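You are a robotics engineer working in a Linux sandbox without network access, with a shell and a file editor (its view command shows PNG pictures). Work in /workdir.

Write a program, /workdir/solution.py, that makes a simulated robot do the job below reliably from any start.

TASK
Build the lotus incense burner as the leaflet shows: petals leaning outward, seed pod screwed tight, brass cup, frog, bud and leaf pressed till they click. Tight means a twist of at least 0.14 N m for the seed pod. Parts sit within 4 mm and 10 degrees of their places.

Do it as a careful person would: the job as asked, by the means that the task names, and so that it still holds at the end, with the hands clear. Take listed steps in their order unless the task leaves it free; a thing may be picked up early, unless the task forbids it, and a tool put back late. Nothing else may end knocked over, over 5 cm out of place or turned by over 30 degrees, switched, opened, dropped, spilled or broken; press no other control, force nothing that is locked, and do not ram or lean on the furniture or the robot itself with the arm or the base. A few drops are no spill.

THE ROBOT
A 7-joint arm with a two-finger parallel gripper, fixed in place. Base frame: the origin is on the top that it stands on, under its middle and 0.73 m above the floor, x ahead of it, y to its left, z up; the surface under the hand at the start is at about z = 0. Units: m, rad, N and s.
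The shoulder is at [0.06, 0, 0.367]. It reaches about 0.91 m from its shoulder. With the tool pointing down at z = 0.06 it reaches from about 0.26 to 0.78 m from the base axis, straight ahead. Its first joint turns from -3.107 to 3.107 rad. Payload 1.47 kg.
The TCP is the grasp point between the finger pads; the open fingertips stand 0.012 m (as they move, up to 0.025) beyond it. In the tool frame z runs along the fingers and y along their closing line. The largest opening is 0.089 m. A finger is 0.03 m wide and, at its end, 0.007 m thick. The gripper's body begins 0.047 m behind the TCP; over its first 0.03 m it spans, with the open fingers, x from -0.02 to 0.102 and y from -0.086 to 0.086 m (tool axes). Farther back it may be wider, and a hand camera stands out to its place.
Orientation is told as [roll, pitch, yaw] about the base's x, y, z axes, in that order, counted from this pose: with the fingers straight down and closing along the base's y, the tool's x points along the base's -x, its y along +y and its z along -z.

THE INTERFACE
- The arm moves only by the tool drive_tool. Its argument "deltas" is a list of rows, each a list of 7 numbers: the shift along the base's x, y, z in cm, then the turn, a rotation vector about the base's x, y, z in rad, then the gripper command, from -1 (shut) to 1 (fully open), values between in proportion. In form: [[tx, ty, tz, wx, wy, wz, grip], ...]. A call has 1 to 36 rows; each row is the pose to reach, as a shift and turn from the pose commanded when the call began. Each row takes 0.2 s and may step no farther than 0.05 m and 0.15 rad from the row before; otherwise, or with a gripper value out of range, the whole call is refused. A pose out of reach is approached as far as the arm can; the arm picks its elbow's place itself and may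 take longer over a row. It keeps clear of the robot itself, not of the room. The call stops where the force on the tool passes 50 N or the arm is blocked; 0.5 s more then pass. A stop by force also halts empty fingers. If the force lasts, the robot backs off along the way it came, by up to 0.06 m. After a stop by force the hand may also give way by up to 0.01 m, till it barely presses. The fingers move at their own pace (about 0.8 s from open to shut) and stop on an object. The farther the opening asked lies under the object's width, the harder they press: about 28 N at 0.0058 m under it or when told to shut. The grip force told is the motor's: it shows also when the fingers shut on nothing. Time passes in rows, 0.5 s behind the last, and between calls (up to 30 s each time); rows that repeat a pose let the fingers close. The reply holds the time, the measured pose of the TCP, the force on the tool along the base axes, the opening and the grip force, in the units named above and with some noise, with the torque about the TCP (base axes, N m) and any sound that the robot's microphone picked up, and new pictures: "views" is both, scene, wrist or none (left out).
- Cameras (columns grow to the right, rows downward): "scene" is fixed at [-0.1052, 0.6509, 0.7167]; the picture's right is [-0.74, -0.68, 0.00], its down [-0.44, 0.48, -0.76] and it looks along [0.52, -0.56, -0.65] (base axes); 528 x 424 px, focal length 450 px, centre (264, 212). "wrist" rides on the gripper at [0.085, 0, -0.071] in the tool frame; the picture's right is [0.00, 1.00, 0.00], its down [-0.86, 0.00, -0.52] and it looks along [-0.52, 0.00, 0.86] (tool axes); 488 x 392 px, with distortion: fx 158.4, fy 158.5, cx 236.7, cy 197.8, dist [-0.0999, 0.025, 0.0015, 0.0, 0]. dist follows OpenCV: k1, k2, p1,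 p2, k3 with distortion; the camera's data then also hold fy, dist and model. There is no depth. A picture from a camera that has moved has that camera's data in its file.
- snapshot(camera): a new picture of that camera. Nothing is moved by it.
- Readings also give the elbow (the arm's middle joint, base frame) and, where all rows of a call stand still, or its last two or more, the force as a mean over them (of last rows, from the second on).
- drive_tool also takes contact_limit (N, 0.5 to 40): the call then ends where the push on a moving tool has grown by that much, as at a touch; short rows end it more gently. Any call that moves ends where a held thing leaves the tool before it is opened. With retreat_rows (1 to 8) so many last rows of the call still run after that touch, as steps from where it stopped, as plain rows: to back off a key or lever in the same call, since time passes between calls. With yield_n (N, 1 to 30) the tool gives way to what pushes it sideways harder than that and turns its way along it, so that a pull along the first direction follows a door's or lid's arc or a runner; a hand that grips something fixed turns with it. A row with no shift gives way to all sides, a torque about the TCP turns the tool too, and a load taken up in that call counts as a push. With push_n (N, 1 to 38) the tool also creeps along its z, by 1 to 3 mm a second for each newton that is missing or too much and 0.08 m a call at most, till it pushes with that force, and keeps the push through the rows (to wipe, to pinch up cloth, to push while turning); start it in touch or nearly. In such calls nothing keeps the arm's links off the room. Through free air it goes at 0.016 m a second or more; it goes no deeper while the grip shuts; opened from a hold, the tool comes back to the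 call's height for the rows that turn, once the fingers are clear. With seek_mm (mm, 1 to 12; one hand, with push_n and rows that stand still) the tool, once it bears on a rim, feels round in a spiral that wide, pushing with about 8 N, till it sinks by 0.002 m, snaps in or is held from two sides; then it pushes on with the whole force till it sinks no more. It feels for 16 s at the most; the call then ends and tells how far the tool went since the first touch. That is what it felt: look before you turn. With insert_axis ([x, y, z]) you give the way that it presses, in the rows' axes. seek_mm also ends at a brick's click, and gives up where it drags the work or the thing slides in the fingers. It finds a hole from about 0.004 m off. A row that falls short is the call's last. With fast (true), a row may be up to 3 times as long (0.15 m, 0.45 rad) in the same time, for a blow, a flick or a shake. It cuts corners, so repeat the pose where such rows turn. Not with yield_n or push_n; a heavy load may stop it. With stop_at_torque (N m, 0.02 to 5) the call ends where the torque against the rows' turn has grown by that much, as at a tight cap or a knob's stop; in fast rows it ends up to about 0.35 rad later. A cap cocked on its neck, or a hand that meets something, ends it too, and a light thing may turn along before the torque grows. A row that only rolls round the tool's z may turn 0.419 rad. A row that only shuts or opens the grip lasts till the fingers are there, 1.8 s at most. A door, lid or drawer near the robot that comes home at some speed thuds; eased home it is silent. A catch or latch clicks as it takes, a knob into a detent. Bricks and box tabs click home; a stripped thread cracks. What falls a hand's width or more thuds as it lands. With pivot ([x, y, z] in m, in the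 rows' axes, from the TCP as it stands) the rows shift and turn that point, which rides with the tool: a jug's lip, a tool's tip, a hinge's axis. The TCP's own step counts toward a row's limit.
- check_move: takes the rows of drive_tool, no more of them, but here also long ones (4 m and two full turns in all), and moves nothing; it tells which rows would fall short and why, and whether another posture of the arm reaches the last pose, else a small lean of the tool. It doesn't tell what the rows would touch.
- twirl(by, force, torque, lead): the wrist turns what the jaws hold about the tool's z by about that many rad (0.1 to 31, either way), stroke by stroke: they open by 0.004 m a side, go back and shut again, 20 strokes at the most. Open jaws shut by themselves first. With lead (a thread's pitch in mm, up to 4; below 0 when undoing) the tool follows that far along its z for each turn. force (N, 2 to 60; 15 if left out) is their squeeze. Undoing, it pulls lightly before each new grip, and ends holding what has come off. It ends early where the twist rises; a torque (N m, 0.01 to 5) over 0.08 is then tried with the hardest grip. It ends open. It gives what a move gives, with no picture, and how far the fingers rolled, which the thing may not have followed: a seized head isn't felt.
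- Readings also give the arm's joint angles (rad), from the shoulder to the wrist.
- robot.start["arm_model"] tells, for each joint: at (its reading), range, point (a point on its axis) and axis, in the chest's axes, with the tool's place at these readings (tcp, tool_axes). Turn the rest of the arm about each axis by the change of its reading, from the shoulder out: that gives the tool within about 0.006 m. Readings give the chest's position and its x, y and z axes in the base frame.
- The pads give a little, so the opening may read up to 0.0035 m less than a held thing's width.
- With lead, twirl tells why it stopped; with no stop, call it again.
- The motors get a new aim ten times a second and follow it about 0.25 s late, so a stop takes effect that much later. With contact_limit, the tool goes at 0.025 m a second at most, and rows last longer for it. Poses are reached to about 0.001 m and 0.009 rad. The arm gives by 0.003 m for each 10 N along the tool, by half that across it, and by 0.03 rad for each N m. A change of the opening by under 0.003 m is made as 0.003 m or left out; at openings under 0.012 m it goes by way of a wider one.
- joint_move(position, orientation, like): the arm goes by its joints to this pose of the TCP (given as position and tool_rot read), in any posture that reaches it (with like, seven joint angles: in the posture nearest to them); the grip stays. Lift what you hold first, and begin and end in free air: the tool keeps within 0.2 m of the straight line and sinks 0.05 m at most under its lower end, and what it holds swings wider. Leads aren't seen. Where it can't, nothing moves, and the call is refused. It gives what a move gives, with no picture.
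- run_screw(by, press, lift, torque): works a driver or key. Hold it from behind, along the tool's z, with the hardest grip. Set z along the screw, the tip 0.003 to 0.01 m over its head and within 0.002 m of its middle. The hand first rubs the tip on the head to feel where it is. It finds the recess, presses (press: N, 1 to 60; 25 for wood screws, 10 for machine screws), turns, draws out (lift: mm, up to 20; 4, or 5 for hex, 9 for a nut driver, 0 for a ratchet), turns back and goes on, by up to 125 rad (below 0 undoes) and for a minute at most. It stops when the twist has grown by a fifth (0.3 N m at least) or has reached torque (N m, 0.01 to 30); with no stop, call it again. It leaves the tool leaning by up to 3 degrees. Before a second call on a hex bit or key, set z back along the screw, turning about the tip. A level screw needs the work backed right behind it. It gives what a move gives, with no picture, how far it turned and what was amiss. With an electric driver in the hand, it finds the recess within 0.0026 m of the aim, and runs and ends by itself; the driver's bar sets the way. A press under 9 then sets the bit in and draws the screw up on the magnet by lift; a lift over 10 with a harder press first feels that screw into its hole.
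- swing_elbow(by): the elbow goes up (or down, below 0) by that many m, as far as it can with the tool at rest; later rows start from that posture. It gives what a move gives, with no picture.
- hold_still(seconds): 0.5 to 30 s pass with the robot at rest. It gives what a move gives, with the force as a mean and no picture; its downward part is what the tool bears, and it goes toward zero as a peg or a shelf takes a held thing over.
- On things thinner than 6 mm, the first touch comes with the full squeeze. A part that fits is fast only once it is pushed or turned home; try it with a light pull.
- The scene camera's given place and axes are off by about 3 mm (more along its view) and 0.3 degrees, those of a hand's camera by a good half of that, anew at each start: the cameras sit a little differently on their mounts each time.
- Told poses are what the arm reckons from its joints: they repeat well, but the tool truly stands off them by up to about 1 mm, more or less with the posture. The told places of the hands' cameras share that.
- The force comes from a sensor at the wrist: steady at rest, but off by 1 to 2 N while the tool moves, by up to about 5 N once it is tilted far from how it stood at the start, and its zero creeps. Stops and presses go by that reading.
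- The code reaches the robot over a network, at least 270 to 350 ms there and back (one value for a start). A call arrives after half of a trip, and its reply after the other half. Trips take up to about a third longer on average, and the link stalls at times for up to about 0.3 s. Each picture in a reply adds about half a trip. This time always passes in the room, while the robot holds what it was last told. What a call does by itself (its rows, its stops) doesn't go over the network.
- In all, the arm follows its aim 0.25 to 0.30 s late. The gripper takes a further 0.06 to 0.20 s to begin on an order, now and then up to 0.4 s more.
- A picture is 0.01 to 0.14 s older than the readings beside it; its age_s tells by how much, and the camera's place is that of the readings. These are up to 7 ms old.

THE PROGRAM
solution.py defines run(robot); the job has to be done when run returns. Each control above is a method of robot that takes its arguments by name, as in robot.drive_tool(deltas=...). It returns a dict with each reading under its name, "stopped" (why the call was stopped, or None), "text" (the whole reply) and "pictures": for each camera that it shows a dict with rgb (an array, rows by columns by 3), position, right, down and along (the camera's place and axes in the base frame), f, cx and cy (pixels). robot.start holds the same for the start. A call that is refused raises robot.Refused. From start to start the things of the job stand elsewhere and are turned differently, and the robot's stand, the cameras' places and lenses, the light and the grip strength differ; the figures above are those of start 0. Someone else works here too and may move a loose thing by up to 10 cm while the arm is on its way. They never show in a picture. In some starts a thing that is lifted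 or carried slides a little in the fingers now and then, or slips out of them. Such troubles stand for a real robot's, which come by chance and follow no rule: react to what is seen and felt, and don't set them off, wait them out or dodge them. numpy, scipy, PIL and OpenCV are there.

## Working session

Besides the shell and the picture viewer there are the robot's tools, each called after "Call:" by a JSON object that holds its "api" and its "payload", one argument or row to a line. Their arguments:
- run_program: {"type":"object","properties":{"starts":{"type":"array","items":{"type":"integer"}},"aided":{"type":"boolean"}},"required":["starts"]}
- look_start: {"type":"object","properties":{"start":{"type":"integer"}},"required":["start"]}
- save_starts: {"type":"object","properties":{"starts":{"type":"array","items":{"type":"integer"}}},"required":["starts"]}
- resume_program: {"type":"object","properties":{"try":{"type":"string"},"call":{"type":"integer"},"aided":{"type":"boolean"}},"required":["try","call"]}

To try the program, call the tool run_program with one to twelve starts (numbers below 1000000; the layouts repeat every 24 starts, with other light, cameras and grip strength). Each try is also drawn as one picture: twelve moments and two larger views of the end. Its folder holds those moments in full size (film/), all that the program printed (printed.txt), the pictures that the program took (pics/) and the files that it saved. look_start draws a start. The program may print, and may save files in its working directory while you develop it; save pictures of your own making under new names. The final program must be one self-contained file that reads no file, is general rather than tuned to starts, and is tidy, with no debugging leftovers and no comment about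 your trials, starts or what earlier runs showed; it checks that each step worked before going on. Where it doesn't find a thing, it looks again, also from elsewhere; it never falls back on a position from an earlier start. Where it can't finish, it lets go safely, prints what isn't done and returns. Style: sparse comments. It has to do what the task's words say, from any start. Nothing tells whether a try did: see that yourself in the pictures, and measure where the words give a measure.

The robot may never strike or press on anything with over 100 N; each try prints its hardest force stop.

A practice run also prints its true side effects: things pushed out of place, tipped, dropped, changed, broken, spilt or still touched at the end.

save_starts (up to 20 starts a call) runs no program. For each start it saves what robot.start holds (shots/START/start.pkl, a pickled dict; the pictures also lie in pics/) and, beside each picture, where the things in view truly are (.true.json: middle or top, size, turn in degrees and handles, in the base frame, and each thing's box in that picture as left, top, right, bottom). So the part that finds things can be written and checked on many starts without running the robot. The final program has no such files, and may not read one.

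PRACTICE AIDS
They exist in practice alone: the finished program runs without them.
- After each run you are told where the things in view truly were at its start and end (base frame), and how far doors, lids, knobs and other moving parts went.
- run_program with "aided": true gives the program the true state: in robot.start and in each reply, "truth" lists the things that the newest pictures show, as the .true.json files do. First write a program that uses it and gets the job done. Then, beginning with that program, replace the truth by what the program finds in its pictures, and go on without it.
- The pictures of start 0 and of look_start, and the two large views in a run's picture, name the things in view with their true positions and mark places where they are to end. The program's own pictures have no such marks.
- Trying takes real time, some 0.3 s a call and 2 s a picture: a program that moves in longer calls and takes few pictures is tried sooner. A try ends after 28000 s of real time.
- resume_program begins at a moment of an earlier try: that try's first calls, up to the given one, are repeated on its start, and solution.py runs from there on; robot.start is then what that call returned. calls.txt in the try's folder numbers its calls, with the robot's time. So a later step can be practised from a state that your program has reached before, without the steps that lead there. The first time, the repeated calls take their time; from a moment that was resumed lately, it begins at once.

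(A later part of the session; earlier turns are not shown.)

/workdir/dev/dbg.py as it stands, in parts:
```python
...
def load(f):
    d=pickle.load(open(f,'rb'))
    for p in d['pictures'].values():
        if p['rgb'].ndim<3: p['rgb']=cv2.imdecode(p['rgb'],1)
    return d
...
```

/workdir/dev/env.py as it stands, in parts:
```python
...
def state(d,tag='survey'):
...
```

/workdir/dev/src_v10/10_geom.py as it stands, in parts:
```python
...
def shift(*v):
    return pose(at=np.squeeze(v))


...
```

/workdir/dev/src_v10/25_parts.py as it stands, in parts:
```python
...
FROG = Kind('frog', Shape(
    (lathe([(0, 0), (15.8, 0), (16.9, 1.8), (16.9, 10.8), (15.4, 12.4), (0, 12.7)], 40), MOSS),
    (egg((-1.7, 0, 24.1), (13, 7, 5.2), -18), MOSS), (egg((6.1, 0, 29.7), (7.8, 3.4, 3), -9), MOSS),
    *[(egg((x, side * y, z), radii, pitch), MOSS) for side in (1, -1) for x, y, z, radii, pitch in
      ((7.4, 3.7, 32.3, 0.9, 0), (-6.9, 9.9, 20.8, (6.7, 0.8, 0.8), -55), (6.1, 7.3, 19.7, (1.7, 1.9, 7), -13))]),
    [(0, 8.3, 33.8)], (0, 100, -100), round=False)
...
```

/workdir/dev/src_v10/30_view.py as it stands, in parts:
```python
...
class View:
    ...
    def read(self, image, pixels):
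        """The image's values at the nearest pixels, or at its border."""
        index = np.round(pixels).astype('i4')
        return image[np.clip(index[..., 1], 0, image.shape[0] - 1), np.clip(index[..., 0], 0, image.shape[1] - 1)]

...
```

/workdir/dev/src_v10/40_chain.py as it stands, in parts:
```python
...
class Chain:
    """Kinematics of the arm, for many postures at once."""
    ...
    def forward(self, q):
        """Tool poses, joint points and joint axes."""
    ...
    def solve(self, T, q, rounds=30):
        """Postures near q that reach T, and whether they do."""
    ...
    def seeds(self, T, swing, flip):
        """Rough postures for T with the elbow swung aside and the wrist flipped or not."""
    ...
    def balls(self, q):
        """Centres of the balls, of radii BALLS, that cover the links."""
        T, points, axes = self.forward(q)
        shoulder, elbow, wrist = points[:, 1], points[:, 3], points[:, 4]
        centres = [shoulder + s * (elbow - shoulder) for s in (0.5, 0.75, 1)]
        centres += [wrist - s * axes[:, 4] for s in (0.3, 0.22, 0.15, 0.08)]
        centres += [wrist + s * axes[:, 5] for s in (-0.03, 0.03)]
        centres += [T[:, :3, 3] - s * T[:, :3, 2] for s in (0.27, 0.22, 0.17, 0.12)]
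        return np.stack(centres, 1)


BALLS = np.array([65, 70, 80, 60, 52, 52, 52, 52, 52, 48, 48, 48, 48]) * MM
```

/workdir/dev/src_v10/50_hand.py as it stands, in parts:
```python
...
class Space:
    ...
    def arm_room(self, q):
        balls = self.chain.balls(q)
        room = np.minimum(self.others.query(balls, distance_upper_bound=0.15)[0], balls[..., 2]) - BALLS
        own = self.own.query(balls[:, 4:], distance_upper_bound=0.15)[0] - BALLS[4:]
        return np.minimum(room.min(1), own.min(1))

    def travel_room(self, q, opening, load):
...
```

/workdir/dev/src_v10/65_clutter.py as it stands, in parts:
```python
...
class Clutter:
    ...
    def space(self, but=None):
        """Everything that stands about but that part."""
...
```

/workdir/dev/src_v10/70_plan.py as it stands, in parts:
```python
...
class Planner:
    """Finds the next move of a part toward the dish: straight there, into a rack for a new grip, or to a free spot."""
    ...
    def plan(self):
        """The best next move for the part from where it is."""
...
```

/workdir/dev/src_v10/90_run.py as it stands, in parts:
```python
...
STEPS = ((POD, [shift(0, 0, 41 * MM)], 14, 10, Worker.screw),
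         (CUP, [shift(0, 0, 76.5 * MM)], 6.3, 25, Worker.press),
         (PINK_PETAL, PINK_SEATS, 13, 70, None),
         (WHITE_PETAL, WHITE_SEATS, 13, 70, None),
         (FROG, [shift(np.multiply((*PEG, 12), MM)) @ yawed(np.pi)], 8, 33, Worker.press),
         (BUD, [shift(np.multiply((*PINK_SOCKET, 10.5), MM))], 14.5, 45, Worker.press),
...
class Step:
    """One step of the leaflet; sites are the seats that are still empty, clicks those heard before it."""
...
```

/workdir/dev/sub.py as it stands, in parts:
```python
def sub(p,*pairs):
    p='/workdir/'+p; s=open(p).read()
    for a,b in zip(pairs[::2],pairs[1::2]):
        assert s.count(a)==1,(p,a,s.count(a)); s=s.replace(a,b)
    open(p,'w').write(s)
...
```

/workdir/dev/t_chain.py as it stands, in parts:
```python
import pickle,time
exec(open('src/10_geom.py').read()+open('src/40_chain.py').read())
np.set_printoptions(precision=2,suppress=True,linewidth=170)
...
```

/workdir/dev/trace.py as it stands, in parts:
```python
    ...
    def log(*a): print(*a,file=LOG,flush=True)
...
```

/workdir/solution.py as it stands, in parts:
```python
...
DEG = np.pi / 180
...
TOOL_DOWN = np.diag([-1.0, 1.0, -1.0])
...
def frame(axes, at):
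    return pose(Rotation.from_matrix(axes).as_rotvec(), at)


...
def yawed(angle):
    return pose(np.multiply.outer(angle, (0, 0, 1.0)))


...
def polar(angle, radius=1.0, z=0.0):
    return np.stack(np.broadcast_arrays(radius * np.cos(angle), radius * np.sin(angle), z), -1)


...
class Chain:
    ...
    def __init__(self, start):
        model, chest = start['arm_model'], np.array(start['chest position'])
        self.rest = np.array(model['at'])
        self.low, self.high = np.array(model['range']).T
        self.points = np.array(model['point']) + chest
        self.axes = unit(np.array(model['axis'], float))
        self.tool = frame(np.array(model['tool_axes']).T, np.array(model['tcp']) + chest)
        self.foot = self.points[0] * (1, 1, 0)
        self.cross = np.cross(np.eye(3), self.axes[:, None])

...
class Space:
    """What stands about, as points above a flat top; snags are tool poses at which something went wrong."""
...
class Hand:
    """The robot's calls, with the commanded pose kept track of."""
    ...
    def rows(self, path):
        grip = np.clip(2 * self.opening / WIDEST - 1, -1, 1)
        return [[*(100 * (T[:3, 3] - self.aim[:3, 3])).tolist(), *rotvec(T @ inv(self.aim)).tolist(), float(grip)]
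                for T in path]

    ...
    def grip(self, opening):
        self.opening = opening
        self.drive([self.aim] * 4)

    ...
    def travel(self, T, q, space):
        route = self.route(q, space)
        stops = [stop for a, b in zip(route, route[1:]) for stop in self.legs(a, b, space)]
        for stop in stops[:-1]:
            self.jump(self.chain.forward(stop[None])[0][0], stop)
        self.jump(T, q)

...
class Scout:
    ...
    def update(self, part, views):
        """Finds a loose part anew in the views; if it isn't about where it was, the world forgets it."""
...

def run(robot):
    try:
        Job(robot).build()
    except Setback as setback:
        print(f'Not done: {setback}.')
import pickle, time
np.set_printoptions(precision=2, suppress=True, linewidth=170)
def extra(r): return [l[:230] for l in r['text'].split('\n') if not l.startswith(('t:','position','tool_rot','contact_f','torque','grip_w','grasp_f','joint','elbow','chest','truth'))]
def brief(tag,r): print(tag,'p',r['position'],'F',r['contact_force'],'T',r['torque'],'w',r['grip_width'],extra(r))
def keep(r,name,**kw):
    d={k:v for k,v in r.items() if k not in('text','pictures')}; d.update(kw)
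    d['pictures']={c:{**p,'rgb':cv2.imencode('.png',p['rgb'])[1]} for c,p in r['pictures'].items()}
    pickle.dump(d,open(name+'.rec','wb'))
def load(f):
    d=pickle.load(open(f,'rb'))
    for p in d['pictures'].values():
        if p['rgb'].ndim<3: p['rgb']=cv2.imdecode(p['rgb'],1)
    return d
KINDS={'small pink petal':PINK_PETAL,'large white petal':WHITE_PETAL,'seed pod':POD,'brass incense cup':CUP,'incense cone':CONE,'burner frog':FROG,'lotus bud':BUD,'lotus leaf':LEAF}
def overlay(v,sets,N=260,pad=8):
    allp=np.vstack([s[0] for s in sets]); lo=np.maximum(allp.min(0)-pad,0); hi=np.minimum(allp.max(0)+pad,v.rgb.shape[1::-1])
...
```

View /workdir/view/a.png

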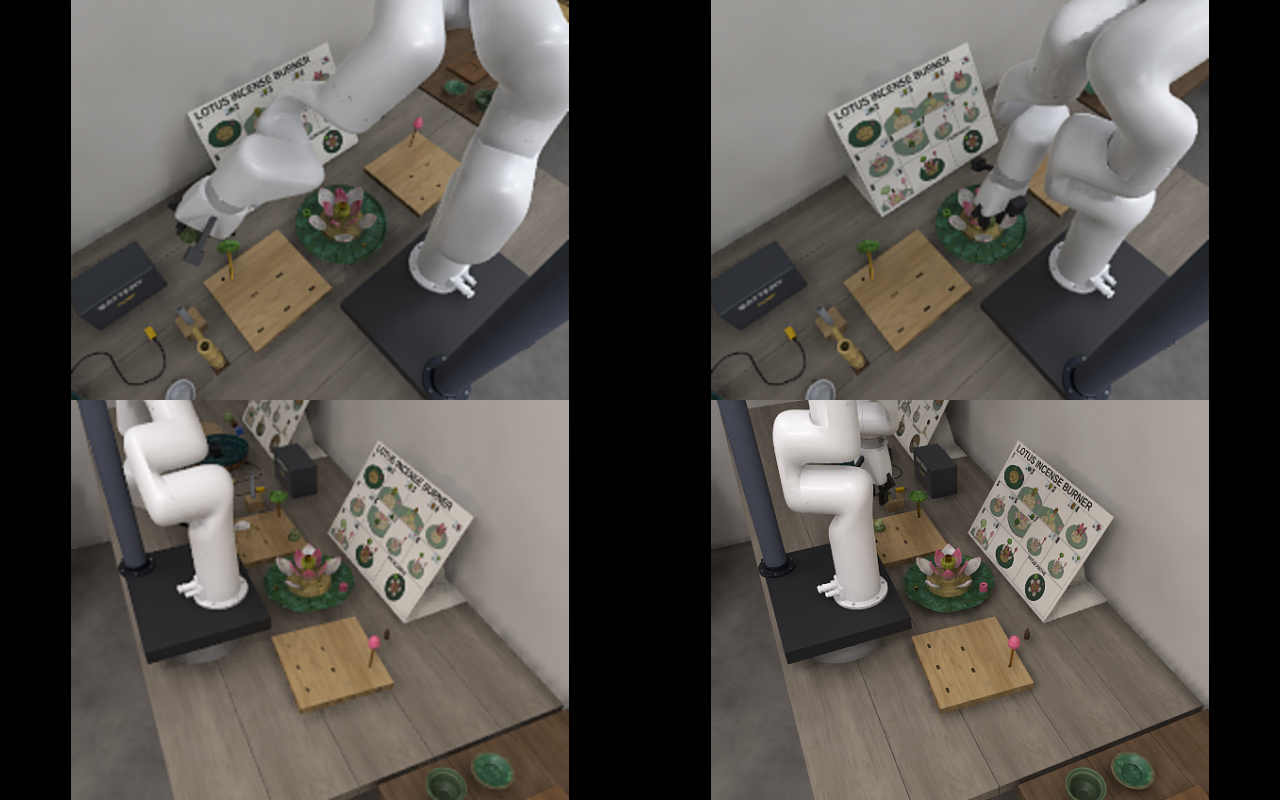

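```bash
cd /workdir; export OMP_NUM_THREADS=1; cat > dev/selfq.py <<'EOF'
exec(open('dev/env.py').read())
import re
ch=Chain(load('runs/038_start96/start.rec'))
if not os.path.exists('dev/allq.npy'):
    Q=[]
    for d in sorted(glob.glob('runs/03[68]_start*')):
        for f in sorted(glob.glob(d+'/[0-9]*.rec')):
            r=pickle.load(open(f,'rb')) if 0 else load(f); Q.append(r['joint angles'])
    np.save('dev/allq.npy',np.array(Q))
Q=np.load('dev/allq.npy'); print(len(Q))
N=[]
for f in sorted(glob.glob('runs/03[68]_start*/log.txt')):
    for l in open(f):
        m=re.match(r'  refused (\S+) > (\S+) q (\S+)',l)
        if m:
            a,b,q=(np.array(x.split(','),float) for x in m.groups())
            if norm(a-b)<45: N.append(tuple(q/100))
N=np.array(sorted(set(N)))
def feats(q):
    T,p,ax=ch.forward(q); b=ch.balls(q)[:,4:]; out=[]
    for s in(-.06,0,.05,.09):
        d=norm(b-(p[:,1]+s*ax[:,1])[:,None],axis=-1)-BALLS[4:]; out.append(d.min(1))
    for s,h in((.09,.08),(0,.15),(0,.22)):
        d=norm(b[:,3:]-(p[:,1]+s*ax[:,1]+h*ax[:,2])[:,None],axis=-1)-BALLS[7:]; out.append(d.min(1))
    return np.array(out).T*1000
F=feats(Q); print('pos min',F.min(0).round(),'0.3%',np.percentile(F,.3,0).round(),'2%',np.percentile(F,2,0).round())
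for q,f in zip(N,feats(N)): print((q*100).astype(int),f.round())
print('129',feats(np.array([[1.18,-.08,-.72,2.84,2.96,-.35,-2.44]])).round())
EOF
timeout 570 python dev/selfq.py
```

```text
10712
pos min [ 35.  68.  48.  36.  53. 143. 190.] 0.3% [ 49.  85.  71.  43.  71. 146. 199.] 2% [ 74. 110. 119. 122. 141. 169. 214.]
[-212  -43  125  289 -217  -50  -70] [188. 129.  80.  41.  52. 165. 212.]
[-206   38  217  271  276  -85 -269] [184. 129.  86.  53.  84. 176. 211.]
[-192  -73  112  292 -212  -68  -41] [183. 124.  74.  34.  48. 158. 204.]
[-189  -33  105  284 -244  -52 -151] [185. 126.  78.  42.  57. 163. 209.]
[-175   41  216  266  273  -98 -287] [189. 131.  85.  51.  89. 186. 216.]
[-160  160   68   54   18  186 -222] [397. 389. 388. 392. 508. 451. 386.]
[-142  -54  123  288 -231  -31  245] [181. 121.  71.  32.  54. 168. 218.]
[-135  -47  132  289 -222  -57  229] [186. 126.  77.  38.  48. 161. 207.]
[-135  -46  132  289 -222  -56  229] [186. 127.  77.  38.  48. 161. 208.]
[-135  -35  115  292 -202  -57  210] [182. 128.  81.  43.  51. 163. 209.]
[-134  -46  131  289 -223  -56  231] [185. 126.  76.  37.  48. 161. 207.]
[-132  -49  119  286 -229  -27  247] [188. 128.  78.  39.  60. 174. 222.]
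[-132   20  163  290  222  -28 -135] [180. 121.  74.  38.  61. 170. 220.]
[-130  -41  132  287 -225  -62  229] [188. 128.  79.  39.  49. 162. 207.]
[-129   22  171  287  229  -34 -136] [185. 126.  77.  38.  57. 169. 218.]
[-128  -36  119  289 -219  -54  227] [187. 128.  80.  40.  51. 163. 209.]
[-127    4  147  296  196   -5 -168] [174. 115.  67.  30.  85. 186. 238.]
[-126   14  162  291  215  -22 -153] [181. 123.  76.  41.  67. 175. 225.]
[-125  -54  126  293 -216  -59  222] [179. 120.  70.  31.  43. 157. 205.]
[-125   19  169  288  224  -30 -145] [185. 126.  77.  39.  60. 172. 220.]
[-124   26  178  285  233  -40 -136] [189. 130.  80.  41.  55. 168. 215.]
[-123  -52  125  293 -218  -56  225] [178. 118.  69.  30.  43. 157. 205.]
[-121  -51  123  293 -220  -56  227] [177. 117.  68.  29.  43. 157. 205.]
[-121  -50  124  292 -220  -55  227] [179. 120.  71.  32.  45. 158. 206.]
[-121  -50  124  293 -220  -56  227] [177. 117.  68.  29.  43. 157. 205.]
[-121  -50  124  293 -220  -55  227] [177. 117.  68.  29.  43. 157. 205.]
[-120  -50  123  292 -221  -55  227] [179. 119.  70.  31.  45. 158. 206.]
[-120  -50  123  292 -221  -55  229] [179. 119.  70.  31.  45. 158. 206.]
[-120  -50  123  293 -221  -55  229] [176. 117.  67.  28.  43. 157. 205.]
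[-120  -49  122  292 -222  -55  229] [178. 119.  69.  30.  44. 158. 206.]
[-120  -49  123  292 -222  -55  229] [178. 119.  69.  30.  44. 158. 206.]
[-120  -49  123  292 -221  -55  229] [179. 119.  70.  31.  45. 158. 206.]
[-119  -47  121  292 -224  -53  229] [177. 118.  68.  29.  44. 158. 206.]
[-115  -52  117  296 -216  -55  221] [170. 111.  62.  24.  41. 154. 204.]
[-112  -41  136  293 -210  -56  227] [182. 123.  74.  35.  46. 160. 207.]
[-111  -47  114  288 -231  -60  240] [181. 122.  72.  33.  49. 159. 205.]
[-109  -50  112  288 -231  -62  241] [182. 122.  73.  33.  50. 159. 205.]
[-109  -50  112  289 -231  -61  240] [179. 119.  70.  31.  48. 158. 204.]
[-109   24  162  281  204  -47 -134] [215. 156. 109.  72.  74. 182. 223.]
[-107  -51  108  287 -234  -70  240] [181. 122.  73.  34.  54. 159. 203.]
[-105  -56  107  286 -234  -71  241] [184. 125.  76.  38.  56. 160. 204.]
[-105  -39  131  292 -202  -54  224] [185. 128.  80.  41.  51. 165. 211.]
[-104  -54  106  287 -237  -66  246] [180. 120.  72.  34.  54. 158. 203.]
[-104   18  151  283  191  -40 -133] [213. 153. 104.  64.  84. 188. 229.]
[-103  -56  105  286 -236  -70  244] [182. 123.  75.  37.  57. 160. 204.]
[-103  -55  105  287 -237  -68  245] [179. 120.  72.  34.  54. 158. 203.]
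[-103  -54  106  287 -237  -66  245] [180. 120.  72.  34.  54. 158. 203.]
[-103  -54  106  287 -237  -66  246] [180. 120.  72.  34.  54. 158. 203.]
[-103  -53  106  287 -238  -65  246] [179. 120.  71.  33.  53. 158. 203.]
[-103  -53  106  287 -237  -66  246] [180. 120.  72.  34.  54. 158. 203.]
[-102  -56  105  287 -237  -68  245] [179. 120.  72.  34.  54. 158. 203.]
[-102  -55  105  287 -237  -68  245] [179. 120.  72.  34.  54. 158. 203.]
[-102  -55  105  287 -237  -67  246] [179. 120.  72.  34.  54. 158. 203.]
[-102  -53  105  287 -238  -65  246] [179. 120.  71.  34.  54. 158. 203.]
[-102  -49  106  291 -231  -57  240] [173. 114.  65.  27.  47. 155. 203.]
[-101  -54  104  287 -238  -67  247] [179. 120.  71.  34.  55. 158. 203.]
[ -99  -56  101  288 -235  -68  242] [177. 119.  71.  34.  55. 157. 202.]
[ -98  -42  105  291 -239  -51  249] [169. 110.  62.  25.  47. 155. 204.]
[ -97  -54  100  288 -239  -65  246] [175. 116.  69.  32.  54. 156. 202.]
[ -93  -46   98  286 -238  -73  252] [180. 122.  75.  39.  61. 159. 203.]
[ -91  -57   93  284 -245  -75  252] [180. 122.  75.  41.  67. 160. 203.]
[ -88    6  127  283  186  -28 -143] [211. 153. 105.  69. 102. 196. 238.]
[ -87    2  121  286  168  -23 -140] [200. 143.  97.  63. 101. 202. 244.]
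[ -85  -41   95  289 -235  -70  252] [174. 116.  69.  33.  57. 156. 201.]
[ -85  -40   98  294 -225  -70  246] [167. 108.  60.  23.  48. 151. 198.]
[ -73  143 -200  233   90  289  277] [185. 236. 280. 317. 294. 200. 213.]
[ -69  154 -213  234   96  299  293] [193. 240. 283. 318. 293. 197. 207.]
[  57   28 -120  227 -139   50   -3] [246. 283. 313. 340. 377. 294. 310.]
129 [[ 73. 108. 146. 180. 189. 157. 208.]]
```

```bash
cd /workdir; export OMP_NUM_THREADS=1; cat > /tmp/ed4.py <<'EOF'
exec(open('dev/sub.py').read())
sub('src/40_chain.py','''        """Centres of the balls, of radii BALLS, that cover the links."""''','''        """Centres of the balls, of radii BALLS, that cover the links; the first is the shoulder's side."""''',
"""        centres = [shoulder + s * (elbow - shoulder) for s in (0.5, 0.75, 1)]
""","""        centres = [shoulder + 0.09 * axes[:, 1]] + [shoulder + s * (elbow - shoulder) for s in (0.5, 0.75, 1)]
""","BALLS = np.array([65,","BALLS = np.array([52, 65,")
sub('src/50_hand.py',"""        room = np.minimum(self.others.query(balls, distance_upper_bound=0.15)[0], balls[..., 2]) - BALLS
        own = self.own.query(balls[:, 4:], distance_upper_bound=0.15)[0] - BALLS[4:]
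        return np.minimum(room.min(1), own.min(1))
""","""        side, balls, lower = balls[:, :1], balls[:, 1:], balls[:, 5:]
        room = np.minimum(self.others.query(balls, distance_upper_bound=0.15)[0], balls[..., 2]) - BALLS[1:]
        own = np.minimum(self.own.query(lower, distance_upper_bound=0.15)[0], norm(lower - side, axis=-1) - BALLS[0])
        return np.minimum(room.min(1), (own - BALLS[5:]).min(1))
""")
EOF
python /tmp/ed4.py; cat > dev/t_frog.py <<'EOF'
exec(open('dev/env.py').read())
def cands(ch,sp,T,R):
    out=[]
    for sw in np.arange(-2.1,2.2,.15):
        for fl in(0,1):
            q,ok=ch.solve(R[None],ch.seeds(R[None],sw,fl))
            if ok[0] and not any(np.abs(q[0]-o).max()<.25 for o in out): out.append(q[0])
    return out
if __name__=='__main__':
  for run,tag in(('038_start129','364'),('038_start96','267'),('038_start99',None)):
    d='runs/'+run
    if not tag: tag=[l[1:4] for l in open(d+'/log.txt') if ' frog ' in l and l[0]=='#'][0]
    W,K=state(d,tag); W.snags=[]; p=[p for p in W.parts if p.kind is FROG][0]; st=Step(W.dish,0,*STEPS[4]); P=Planner(K,st,p,W.q); pl=P.plan()
    print(run,pl.cost,pl.site.fixture is W.dish,(pl.leave[1]*100).round(),pl.leave[0][:3,3].round(3))
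    T=pl.leave[0]; R=shift(0,0,.08)@T
    for q in cands(W.chain,P.space,T,R):
        lo,ok=W.chain.solve(T[None],q[None]); rr=P.space.arm_room(np.array([q,lo[0]]))
        if rr[0]>0: print('  ',(q*100).astype(int),(lo[0]*100).astype(int),ok[0],(rr*1000).round())
EOF
python dev/t_frog.py
```

```text
038_start129 -0.16252722344335435 True [ 135.  -10.  -89.  282.  293.  -39. -240.] [0.21 0.06 0.04]
   [ 190   47 -187  294 -218  -55  233] [ 145  104 -114  303 -120 -100  163] True [42.  3.]
   [ 169  -10 -120  282  287  -36 -232] [  75   29   -4  286  240    2 -162] True [47. 43.]
038_start96 0.05659459678782941 True [ 193.  -47. -132.  289.  222.  -58. -161.] [0.23 0.05 0.04]
   [ 174   48 -178  290 -215  -58  222] [ 116   66 -108  303 -121  -62  137] True [59.  3.]
   [ 185   -7 -148  277  293  -37 -252] [ 254  -66 -205  303  121  -62  -69] True [59.  3.]
038_start99 -0.2687545494504553 True [ 203.  -41. -126.  290.  230.  -53. -160.] [0.21 0.07 0.04]
   [ 194   50 -182  293 -214  -58  229] [   0   29    9  287 -226    3  232] True [32. 43.]
   [ 189   -8 -134  279  291  -37 -240] [ 261  -83 -200  303  122  -79  -67] True [53.  3.]
```

```bash
cd /workdir; export OMP_NUM_THREADS=1; python - <<'EOF'
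exec(open('dev/env.py').read())
s=load('runs/038_start129/start.rec'); pickle.dump({k:s[k] for k in('arm_model','chest position')},open('/tmp/model.pkl','wb'))
open('dev/e_frog.py','w').write('MODEL='+repr({k:(s[k] if not hasattr(s[k],'tolist') else s[k].tolist()) for k in('arm_model','chest position')})+'''
def run(robot):
    robot.start.update(MODEL); hand=Hand(robot); ch=hand.chain; sp=Space(ch); rnd=np.random.default_rng(0); out=open('log.txt','w')
    hand.grip(.034)
    for r,head,yaw in((.163,20,-4),(.177,16,-3),(.175,20,-24),(.186,20,-24),(.186,20,-4),(.177,-12,8)):
        T=shift(ch.foot+polar(head*DEG,r,.041))@yawed(yaw*DEG+np.pi)@frame(TOOL_DOWN,(0,0,0)); R=shift(0,0,.08)@T
        q,ok=ch.solve(np.tile(R,(500,1,1)),rnd.uniform(ch.low,ch.high,(500,7))*(1,.5,1,0,1,.5,1)+(0,0,0,2.7,0,0,0),60); q=q[ok]; q=q[sp.arm_room(q)>.005]
        C=[]
        for c in q[np.argsort(q[:,3])]:
            if not any(np.abs(c-o)[:6].max()<.45 for o in C): C.append(c)
        print('r',r,head,yaw,len(C),file=out,flush=True)
        for c in C[:9]:
            lo,ok=ch.solve(T[None],c[None]); rr=sp.arm_room(np.array([c,lo[0]]))
            try:
                hand.travel(R,c,sp); t=robot.check_move(deltas=hand.rows([T]))['text']
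                res='OK' if 'every row' in t else t[:170].replace('\\n',' ')
            except Setback as e: res='X '+str(e)[:40]
            print(' ',(c*100).astype(int),'got',(hand.q*100).astype(int)[:3],'lo',(lo[0]*100).astype(int)[[0,1,3]],(rr*1000).round(),res,file=out,flush=True)
''')
EOF
cat src/[1-8]*.py dev/e_frog.py > solution.py; python -m py_compile solution.py; rm -rf __pycache__; head -c 300 dev/e_frog.py; python - <<'EOF'
exec(open('/workdir/solution.py').read())
import time
ch=Chain(MODEL); sp=Space(ch); rnd=np.random.default_rng(0); t=time.time()
T=shift(ch.foot+polar(20*DEG,.163,.041))@yawed(-4*DEG+np.pi)@frame(TOOL_DOWN,(0,0,0)); R=shift(0,0,.08)@T; print(T.round(2))
q,ok=ch.solve(np.tile(R,(500,1,1)),rnd.uniform(ch.low,ch.high,(500,7))*(1,.5,1,0,1,.5,1)+(0,0,0,2.7,0,0,0),60); q=q[ok]; q=q[sp.arm_room(q)>.005]
C=[]
for c in q[np.argsort(q[:,3])]:
    if not any(np.abs(c-o)[:6].max()<.45 for o in C): C.append(c)
print(len(q),np.round(C,2),time.time()-t)
EOF
```

```text
MODEL={'arm_model': {'at': [-0.96045, 0.0569, 0.45605, 2.01987, -0.03072, 1.07181, 2.64871], 'range': [[-3.05433, 3.05433], [-2.02458, 2.05949], [-3.05433, 3.05433], [-0.05236, 3.15905], [-3.05433, 3.05433], [-1.65806, 3.10669], [-3.05433, 3.05433]], 'point': [[0.06, 0.0, 0.0], [0.06, 0.0, 0.0], [0.[[ 1.   -0.07 -0.    0.21]
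 [-0.07 -1.    0.    0.06]
 [-0.    0.   -1.    0.04]
 [ 0.    0.    0.    1.  ]]
69 [[ 1.74 -0.09 -1.29  2.81  2.91 -0.37 -2.4 ]
 [ 1.98  0.18 -1.83  2.84 -2.68 -0.39  2.93]
 [ 1.91 -0.31 -1.28  2.89  2.41 -0.45 -1.75]
 [ 1.85  0.47 -1.84  2.94 -2.18 -0.56  2.3 ]
 [ 2.07 -0.75 -1.36  2.99  1.93 -0.8  -1.21]
 [ 2.14 -1.29 -1.5   3.03  1.67 -1.3  -1.05]
 [ 1.7   1.39 -1.62  3.03 -1.64 -1.39  1.88]] 0.12712788581848145
```

Call:
{"api": "resume_program", "payload": {
  "try": "038_start129",
  "call": 2
}}

```text
start 129: the program ran to its end; ended at 597 s after 368 calls; force stops 0; side effects: none; picture: runs/039_start129/film.png
truly, at the start (base frame, m): lotus leaf dish middle [0.269, 0.04, 0.028], turned -93.0 degrees; small pink petal middle [0.524, -0.269, 0.005], turned -141.0 degrees; small pink petal middle [0.418, -0.332, 0.005], turned 21.0 degrees; small pink petal middle [0.335, -0.333, 0.024], turned 127.0 degrees; small pink petal middle [0.067, -0.347, 0.005], turned -101.0 degrees; small pink petal middle [0.379, -0.266, 0.005], turned 152.0 degrees; large white petal middle [0.232, 0.416, 0.021], turned -66.0 degrees; large white petal middle [0.04, 0.418, 0.006], turned 165.0 degrees; large white petal middle [0.271, 0.332, 0.037], turned 0.0 degrees; large white petal middle [0.441, 0.343, 0.006], turned 12.0 degrees; incense cone middle [0.397, -0.2, 0.017], turned -138.0 degrees; seed pod middle [0.319, -0.168, 0.041], turned 86.0 degrees; brass incense cup middle [0.446, -0.364, 0.01], turned -101.0 degrees; lotus bud middle [0.311, -0.281, 0.066], turned -94.0 degrees; lotus leaf middle [0.333, 0.365, 0.05], turned -90.0 degrees; burner frog middle [0.333, 0.24, 0.036], turned -90.0 degrees
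truly, at the end (base frame, m): lotus leaf dish middle [0.269, 0.04, 0.028], turned -93.0 degrees; small pink petal middle [0.524, -0.269, 0.005], turned -141.0 degrees; small pink petal middle [0.418, -0.332, 0.005], turned 21.0 degrees; small pink petal middle [0.335, -0.333, 0.024], turned 127.0 degrees; small pink petal middle [0.067, -0.347, 0.005], turned -101.0 degrees; small pink petal middle [0.379, -0.266, 0.005], turned 152.0 degrees; large white petal middle [0.04, 0.418, 0.006], turned 165.0 degrees; incense cone middle [0.397, -0.2, 0.017], turned -138.0 degrees; seed pod middle [0.319, -0.168, 0.041], turned 86.0 degrees; brass incense cup middle [0.446, -0.364, 0.01], turned -101.0 degrees; lotus bud middle [0.311, -0.281, 0.066], turned -94.0 degrees; petal rack middle [0.24, -0.223, 0.01], turned -94.0 degrees; leaflet middle [0.545, 0.041, 0.133], turned -88.0 degrees; petal rack middle [0.253, 0.295, 0.01], turned -90.0 degrees
```

```bash
cd /workdir; cat runs/039_start129/log.txt | cut -c1-260
```

```text
r 0.163 20 -4 7
  [ 174   -8 -129  281  290  -36 -239] got [ 179  -11 -131] lo [246 -92 303] [50.  3.] OK
  [ 198   17 -182  283 -268  -38  293] got [ 196   23 -185] lo [-12  29 287] [50. 48.] OK
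  [ 191  -30 -128  288  241  -45 -174] got [ 192  -33 -127] lo [246 -93 303] [49.  3.] OK
  [ 185   47 -184  293 -217  -55  230] got [ 183   53 -184] lo [-13  29 287] [49. 48.] OK
  [ 206  -75 -136  298  192  -79 -121] got [ 205  -72 -135] lo [246 -93 303] [41.  3.] OK
  [ 213 -129 -150  302  167 -130 -105] got [ 213 -119 -147] lo [ 234 -120  301] [28. 13.] OK
  [ 169  138 -161  302 -163 -139  188] got [ 170  132 -163] lo [153 130 300] [27. 16.] OK
r 0.177 16 -3 7
  [ 213   -7 -177  276  293  -37 -253] got [ 199  -11 -160] lo [260 -58 303] [64.  3.] OK
  [ 169   15 -157  278 -273  -39  293] got [ 172   18 -164] lo [ -8  30 284] [64. 62.] OK
  [ 195  -28 -142  282  244  -44 -190] got [ 196  -32 -140] lo [260 -58 303] [63.  3.] OK
  [ 172   40 -174  286 -225  -52  233] got [ 172   45 -176] lo [-13  30 285] [63. 61.] OK
  [ 203  -72 -141  293  194  -77 -134] got [ 202  -69 -140] lo [260 -59 303] [56.  3.] OK
  [ 162  113 -165  296 -173 -115  186] got [ 162  108 -166] lo [135 104 297] [45. 23.] OK
  [ 208 -137 -153  297  164 -138 -116] got [ 208 -130 -151] lo [ 222 -132  295] [41. 32.] OK
r 0.175 20 -24 8
  [ 213   -7 -170  276  293  -37 -209] got [ 201  -10 -156] lo [264 -62 303] [62.  2.] OK
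  [ 170    7 -143  276 -293  -37 -265] got [ 174    5 -145] lo [ 25  34 274] [62. 56.] OK
  [ 201  -29 -139  284  242  -45 -144] got [ 202  -33 -139] lo [265 -62 303] [61.  2.] OK
  [ 182   31 -174  284 -239  -46  293] got [ 181   36 -177] lo [ -6  29 285] [62. 57.] OK
  [ 209  -72 -140  294  193  -78  -90] got [ 209  -70 -140] lo [265 -62 303] [54.  2.] OK
  [ 171   93 -169  296 -181  -96  234] got [ 171   92 -170] lo [131  81 301] [47. 12.] OK
  [ 168  146 -159  298 -160 -147  225] got [ 168  139 -160] lo [157 141 294] [40. 34.] OK
  [ 215 -148 -155  298  160 -149  -71] got [ 215 -137 -152] lo [ 225 -143  294] [39. 34.] OK
r 0.186 20 -24 9
  [-177   -8  204  273 -293  -38 -264] got [-168   -9  194] lo [-271  -35  270] [22. 67.] OK
  [ 247   -8 -204  273  293  -38 -210] got [ 233  -11 -187] lo [279 -47 303] [73.  6.] OK
  [ 136    8 -110  273 -293  -38 -264] got [ 137    7 -109] lo [ 28  35 271] [73. 65.] OK
  [ -66    8  109  273  293  -38 -210] got [-67   7 110] lo [ 58  31 280] [22. 65.] OK
  [ 173   32 -165  280 -237  -47  293] got [ 174   35 -166] lo [  0  30 283] [73. 66.] OK
  [ 210  -36 -147  282  231  -50 -132] got [ 210  -39 -145] lo [279 -47 303] [72.  6.] OK
  [ 213  -83 -146  291  187  -88  -87] got [ 214  -79 -145] lo [258 -72 298] [61. 21.] OK
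  [ 167  125 -162  294 -168 -127  230] got [ 167  119 -162] lo [148 120 293] [53. 38.] OK
  [ 216 -130 -152  294  166 -131  -75] got [ 217 -131 -152] lo [ 233 -125  292] [52. 40.] OK
r 0.186 20 -4 8
  [ 247   -8 -204  273  293  -38 -244] got [ 229  -10 -184] lo [279 -47 303] [73.  6.] OK
  [ -66    8  109  273  293  -38 -244] got [-61   7 102] lo [ 58  31 280] [22. 65.] OK
  [ 166   18 -149  276 -265  -41  293] got [ 169   22 -156] lo [  3  30 282] [73. 65.] OK
  [ 213  -20 -158  277  260  -41 -203] got [ 211  -25 -152] lo [279 -47 303] [72.  6.] OK
  [ 173   48 -169  285 -214  -58  232] got [ 172   53 -170] lo [102  45 303] [62.  4.] OK
  [ 210  -48 -144  285  214  -58 -148] got [ 210  -50 -143] lo [280 -47 303] [72.  6.] OK
  [ 214  -95 -147  292  180  -98 -118] got [ 214  -89 -147] lo [250 -85 296] [58. 27.] OK
  [ 168  108 -164  293 -174 -111  198] got [ 168  105 -165] lo [141 101 294] [55. 32.] OK
r 0.177 -12 8 7
  [ 107    7 -137  276 -293  -37  251] got [ 114    8 -144] lo [-55  30 283] [64. 63.] OK
  [ 147  -15 -151  278  271  -39 -292] got [ 148  -22 -148] lo [293 -32 276] [63. 66.] OK
  [ 125   30 -172  283 -241  -45  184] got [ 125   34 -175] lo [-61  30 285] [63. 64.] OK
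  [ 148  -41 -139  287  224  -52 -233] got [ 148  -45 -137] lo [293 -32 276] [63. 66.] OK
  [ 118   69 -173  293 -196  -75  134] got [ 118   71 -173] lo [ 59  58 303] [58.  3.] OK
  [ 113  116 -164  297 -172 -118  117] got [ 113  111 -165] lo [ 88 108 297] [44. 24.] OK
  [ 159 -134 -152  297  165 -135 -184] got [ 160 -130 -152] lo [ 175 -128  295] [42. 30.] OK
```

```bash
cd /workdir && ls && wc -l src/*.py && cat dev/build.sh
```

```text
dev
pics
runs
shots
solution.py
src
start0
view
   101 src/10_geom.py
   116 src/20_shapes.py
   109 src/25_parts.py
   305 src/30_view.py
    84 src/40_chain.py
   292 src/50_hand.py
   299 src/60_world.py
    63 src/65_clutter.py
   325 src/70_plan.py
   168 src/75_scout.py
   358 src/80_skills.py
   178 src/90_run.py
  2398 total
#!/bin/bash
# no arg: final program; "t": traced program; other args: traced + tails
cd /workdir
if [ -z "$1" ]; then cat src/*.py > solution.py; else shift; cat src/*.py dev/dbg.py dev/trace.py "$@" > solution.py; fi
python -m py_compile solution.py && rm -rf __pycache__
## context 10
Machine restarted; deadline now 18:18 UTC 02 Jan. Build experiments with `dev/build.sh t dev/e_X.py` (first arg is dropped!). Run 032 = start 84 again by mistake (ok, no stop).
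84's 143 N: wrist hit the wall in a long joint_move that left the joint-linear path by 0.22 rad (planned room 38 mm).
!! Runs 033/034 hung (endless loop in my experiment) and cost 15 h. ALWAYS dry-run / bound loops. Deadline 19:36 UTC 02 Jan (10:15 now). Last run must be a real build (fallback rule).
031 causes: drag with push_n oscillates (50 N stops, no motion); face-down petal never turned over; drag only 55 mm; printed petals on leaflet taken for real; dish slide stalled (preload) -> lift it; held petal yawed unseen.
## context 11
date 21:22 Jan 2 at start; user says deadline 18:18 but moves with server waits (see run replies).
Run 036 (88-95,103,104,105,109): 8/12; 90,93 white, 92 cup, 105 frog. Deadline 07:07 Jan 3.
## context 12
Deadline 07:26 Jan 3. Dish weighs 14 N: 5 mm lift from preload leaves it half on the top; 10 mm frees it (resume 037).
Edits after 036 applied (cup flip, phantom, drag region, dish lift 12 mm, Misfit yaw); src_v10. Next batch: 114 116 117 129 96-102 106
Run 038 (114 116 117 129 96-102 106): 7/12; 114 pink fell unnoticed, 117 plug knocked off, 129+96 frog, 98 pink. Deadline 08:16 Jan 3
```

```bash
cd /workdir && cat src/90_run.py
```

```text
# ---------------------------------------------------------------- the job

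TWIST = 0.19
# Kind, seats in the dish, depth of the fit, greatest lean of the hand, what makes it fast.
STEPS = ((POD, [shift(0, 0, 41 * MM)], 14, 10, Worker.screw),
         (CUP, [shift(0, 0, 76.5 * MM)], 6.3, 25, Worker.press),
         (PINK_PETAL, PINK_SEATS, 13, 70, None),
         (WHITE_PETAL, WHITE_SEATS, 13, 70, None),
         (FROG, [shift(np.multiply((*PEG, 12), MM)) @ yawed(np.pi)], 8, 33, Worker.press),
         (BUD, [shift(np.multiply((*PINK_SOCKET, 10.5), MM))], 14.5, 45, Worker.press),
         (LEAF, [shift(np.multiply((*GREEN_SOCKET, 10.5), MM))], 14.5, 45, Worker.press),
         (CONE, [shift(0, 0, 88 * MM)], 7.5, 33, None))


def is_sunk(T, firmly):
    return T[2, 3] < (5 if firmly else 3) * MM


class Step:
    """One step of the leaflet; sites are the seats that are still empty, clicks those heard before it."""

    def __init__(self, dish, clicks, kind, seats, depth, lean, fasten):
        self.kind, self.clicks, self.lean, self.fasten = kind, clicks, lean * DEG, fasten
        self.sites = [Site(dish, seat, depth * MM) for seat in seats]
        self.grips = [Grips(kind, *hold) for hold in kind.holds]
        self.patience, self.has_searched = 20 + 8 * len(seats), False
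        self.loose = {POD: 7, CUP: 4.6, FROG: 4.5, BUD: 8, LEAF: 8}.get(kind, 3.5) * MM

    def is_in(self, T, firmly):
        """Whether a held part, at that pose against its site after a light or firm push, may be let go."""
        return T[2, 3] < (self.loose if firmly or self.kind is POD else 2.8 * MM)

    def site_at(self, T):
        """The empty site at which a part in that pose sits, or is ready to be made fast."""
        for site in self.sites:
            off = inv(site.T) @ T
            if (norm(off[:2, 3]) < 2.5 * MM and -3 * MM < off[2, 3] < self.loose + bool(self.fasten) * MM
                    and tilt_of(off) < (18 if self.fasten else 8) * DEG
                    and (self.kind.round or abs(heading(off[:3, 0])) < 9 * DEG)):
                return site
        return None


class Job(Worker):
    def choose(self, step):
        """The handiest part for the step."""
        world = self.world
        if len(world.loose(step.kind)) < (1 if step.has_searched else len(step.sites)):
            try:
                self.scout.search_for(step.kind)
            except Setback:
                step.has_searched, step.patience = True, step.patience - 6
                raise

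        def rank(part):
            is_in_way = norm((part.heart - world.dish.T[:3, 3]) * LEVEL) < 0.12
            return (not step.site_at(part.T), part.troubles - 2 * is_in_way, part.merit < 0.6, tilt_of(part.T) > 0.2,
                    -part.merit)
        return min(world.loose(step.kind), key=rank)

    def take(self, step):
        """Picks up a part and returns the plan for it, unless it has to be freed first or is at its site already."""
        part, other, self.disturbed = self.choose(step), self.disturbed, None
        if other is not part and other in self.world.loose():
            self.scout.inspect(other)
            return None
        part.troubles += 1
        views = self.scout.inspect(part)
        planner, site = Planner(self.scout.clutter, step, part, self.hand.q), step.site_at(part.T)
        if site and (part.troubles % 4 or step.kind is POD):
            if step.fasten and self.hand.clicks == step.clicks:
                step.fasten(self, planner, views)
            return self.tick(step, part, site)
        plan = planner.plan()
        if plan is None or plan.cost > 9:
            if any(other.troubles < part.troubles for other in self.world.loose(step.kind)):
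                return None
            drag = (plan is None or part.troubles % 4 == 0) and tilt_of(part.T) > 0.2 and planner.drag()
            if drag:
                self.tool = drag[0]
                return self.drag(part, views, *drag)
        if plan is None:
            if part.merit < 0.6 and part.troubles > 1:
                self.world.parts.remove(part)
            raise Setback(f'no grip on the {part.kind.name}')
        self.tool = plan.take[0]
        self.pick(part, plan, views)
        is_as_planned = norm(np.cross(self.held.in_tool[:3, 1], (0, 1, 0))) < 0.1 or part.kind.spins
        return plan if is_as_planned and not self.is_loosely_held() else None

    def tick(self, step, part, site):
        part.site, part.left_at, part.T = site, None, site.T
        step.sites.remove(site)

    def advance(self, step):
        """Takes one part one move on toward the dish."""
        world, scout, self.tool = self.world, self.scout, None
        if self.held:
            self.see_held(scout.picture())
            held, planner = self.held, Planner(scout.clutter, step, self.held.part, self.hand.q)
            plan = planner.replan(held.grips, held.in_tool, held.failures > 1 or self.is_loosely_held())
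            if plan is None:
                return self.put_aside(step)
        else:
            plan = self.take(step)
            if plan is None:
                return
        part, site, self.tool = self.held.part, plan.site, plan.leave[0]
        self.bring(site, *plan.leave)
        if site.fixture is None:
            part.troubles -= 1
            return self.lay_down(self.steer(site.T))
        final = site.fixture is world.dish
        self.insert(site, step.is_in if final else is_sunk)
        part.T = part.T if final and step.fasten else site.T
        part.left_at, part.troubles = site, 0 if final else part.troubles - 1
        view = self.let_go((4.5 if final else 8) * MM)
        if not final:
            part.site = site
        elif not step.fasten:
            scout.see_fixture(site.fixture, [view], True)
            seen = scout.measure(part, site, [view], part)
            if seen.support > 0.45 and step.site_at(seen.T) is site:
                self.tick(step, part, site)

    def put_aside(self, step):
        """Sets the held part down on a free spot, whichever way up it is."""
        hand, held, scout = self.hand, self.held, self.scout
        space = scout.clutter.space(held.part)
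        spots = Planner(scout.clutter, step, held.part, hand.q).spots(3)
        if not spots:
            raise Setback('no free spot')
        turns = yawed(np.arange(0, 360, 30) * DEG) @ frame(TOOL_DOWN, (0, 0, 0))
        T = (pose(at=spots)[:, None] @ turns).reshape(-1, 4, 4)
        T = shift((max(hand.load[:, 2].max(), fingertip(hand.width)) + 0.08) * UP) @ T
        q, cost = space.postures(T, hand.q)
        hand.travel(T[cost.argmin()], q[cost.argmin()], space)
        self.lay_down(shift(-0.08 * UP) @ hand.aim)

    def recover(self):
        """Gets the hand clear, and looks for a part that has slipped out."""
        hand, held = self.hand, self.held
        hand.aim = hand.at
        if self.has_slipped():
            place, self.held, hand.load = put(hand.at @ held.in_tool, held.part.kind.heart), None, np.zeros((0, 3))
            self.world.parts.remove(held.part)
            hand.move(shift(0.05 * UP) @ hand.aim @ shift(0, 0, -0.02), 0.04)
            return self.scout.search_for(held.part.kind, place)
        self.world.snags += [] if self.tool is None else [self.tool]
        if hand.at[2, 3] < 0.2:
            hand.move(hand.aim @ shift(0, 0, 0 if held else -0.03), 0.03)
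            hand.move(shift(0.06 * UP) @ hand.aim, 0.03)

    def build(self):
        self.scout.survey()
        for row in STEPS:
            step = Step(self.world.dish, self.hand.clicks, *row)
            while step.sites:
                step.patience -= 1
                if step.patience < 0:
                    if self.held:
                        with suppress(Setback):
                            self.put_aside(step)
                    raise Setback(f'the {step.kind.name} and the steps after it')
                try:
                    self.advance(step)
                except Setback as setback:
                    print(f'{step.kind.name}: {setback}')
                    with suppress(Setback):
                        self.recover()
        self.hand.move(shift(0.06 * UP) @ self.hand.aim)


def run(robot):
    try:
        Job(robot).build()
    except Setback as setback:
        print(f'Not done: {setback}.')
```

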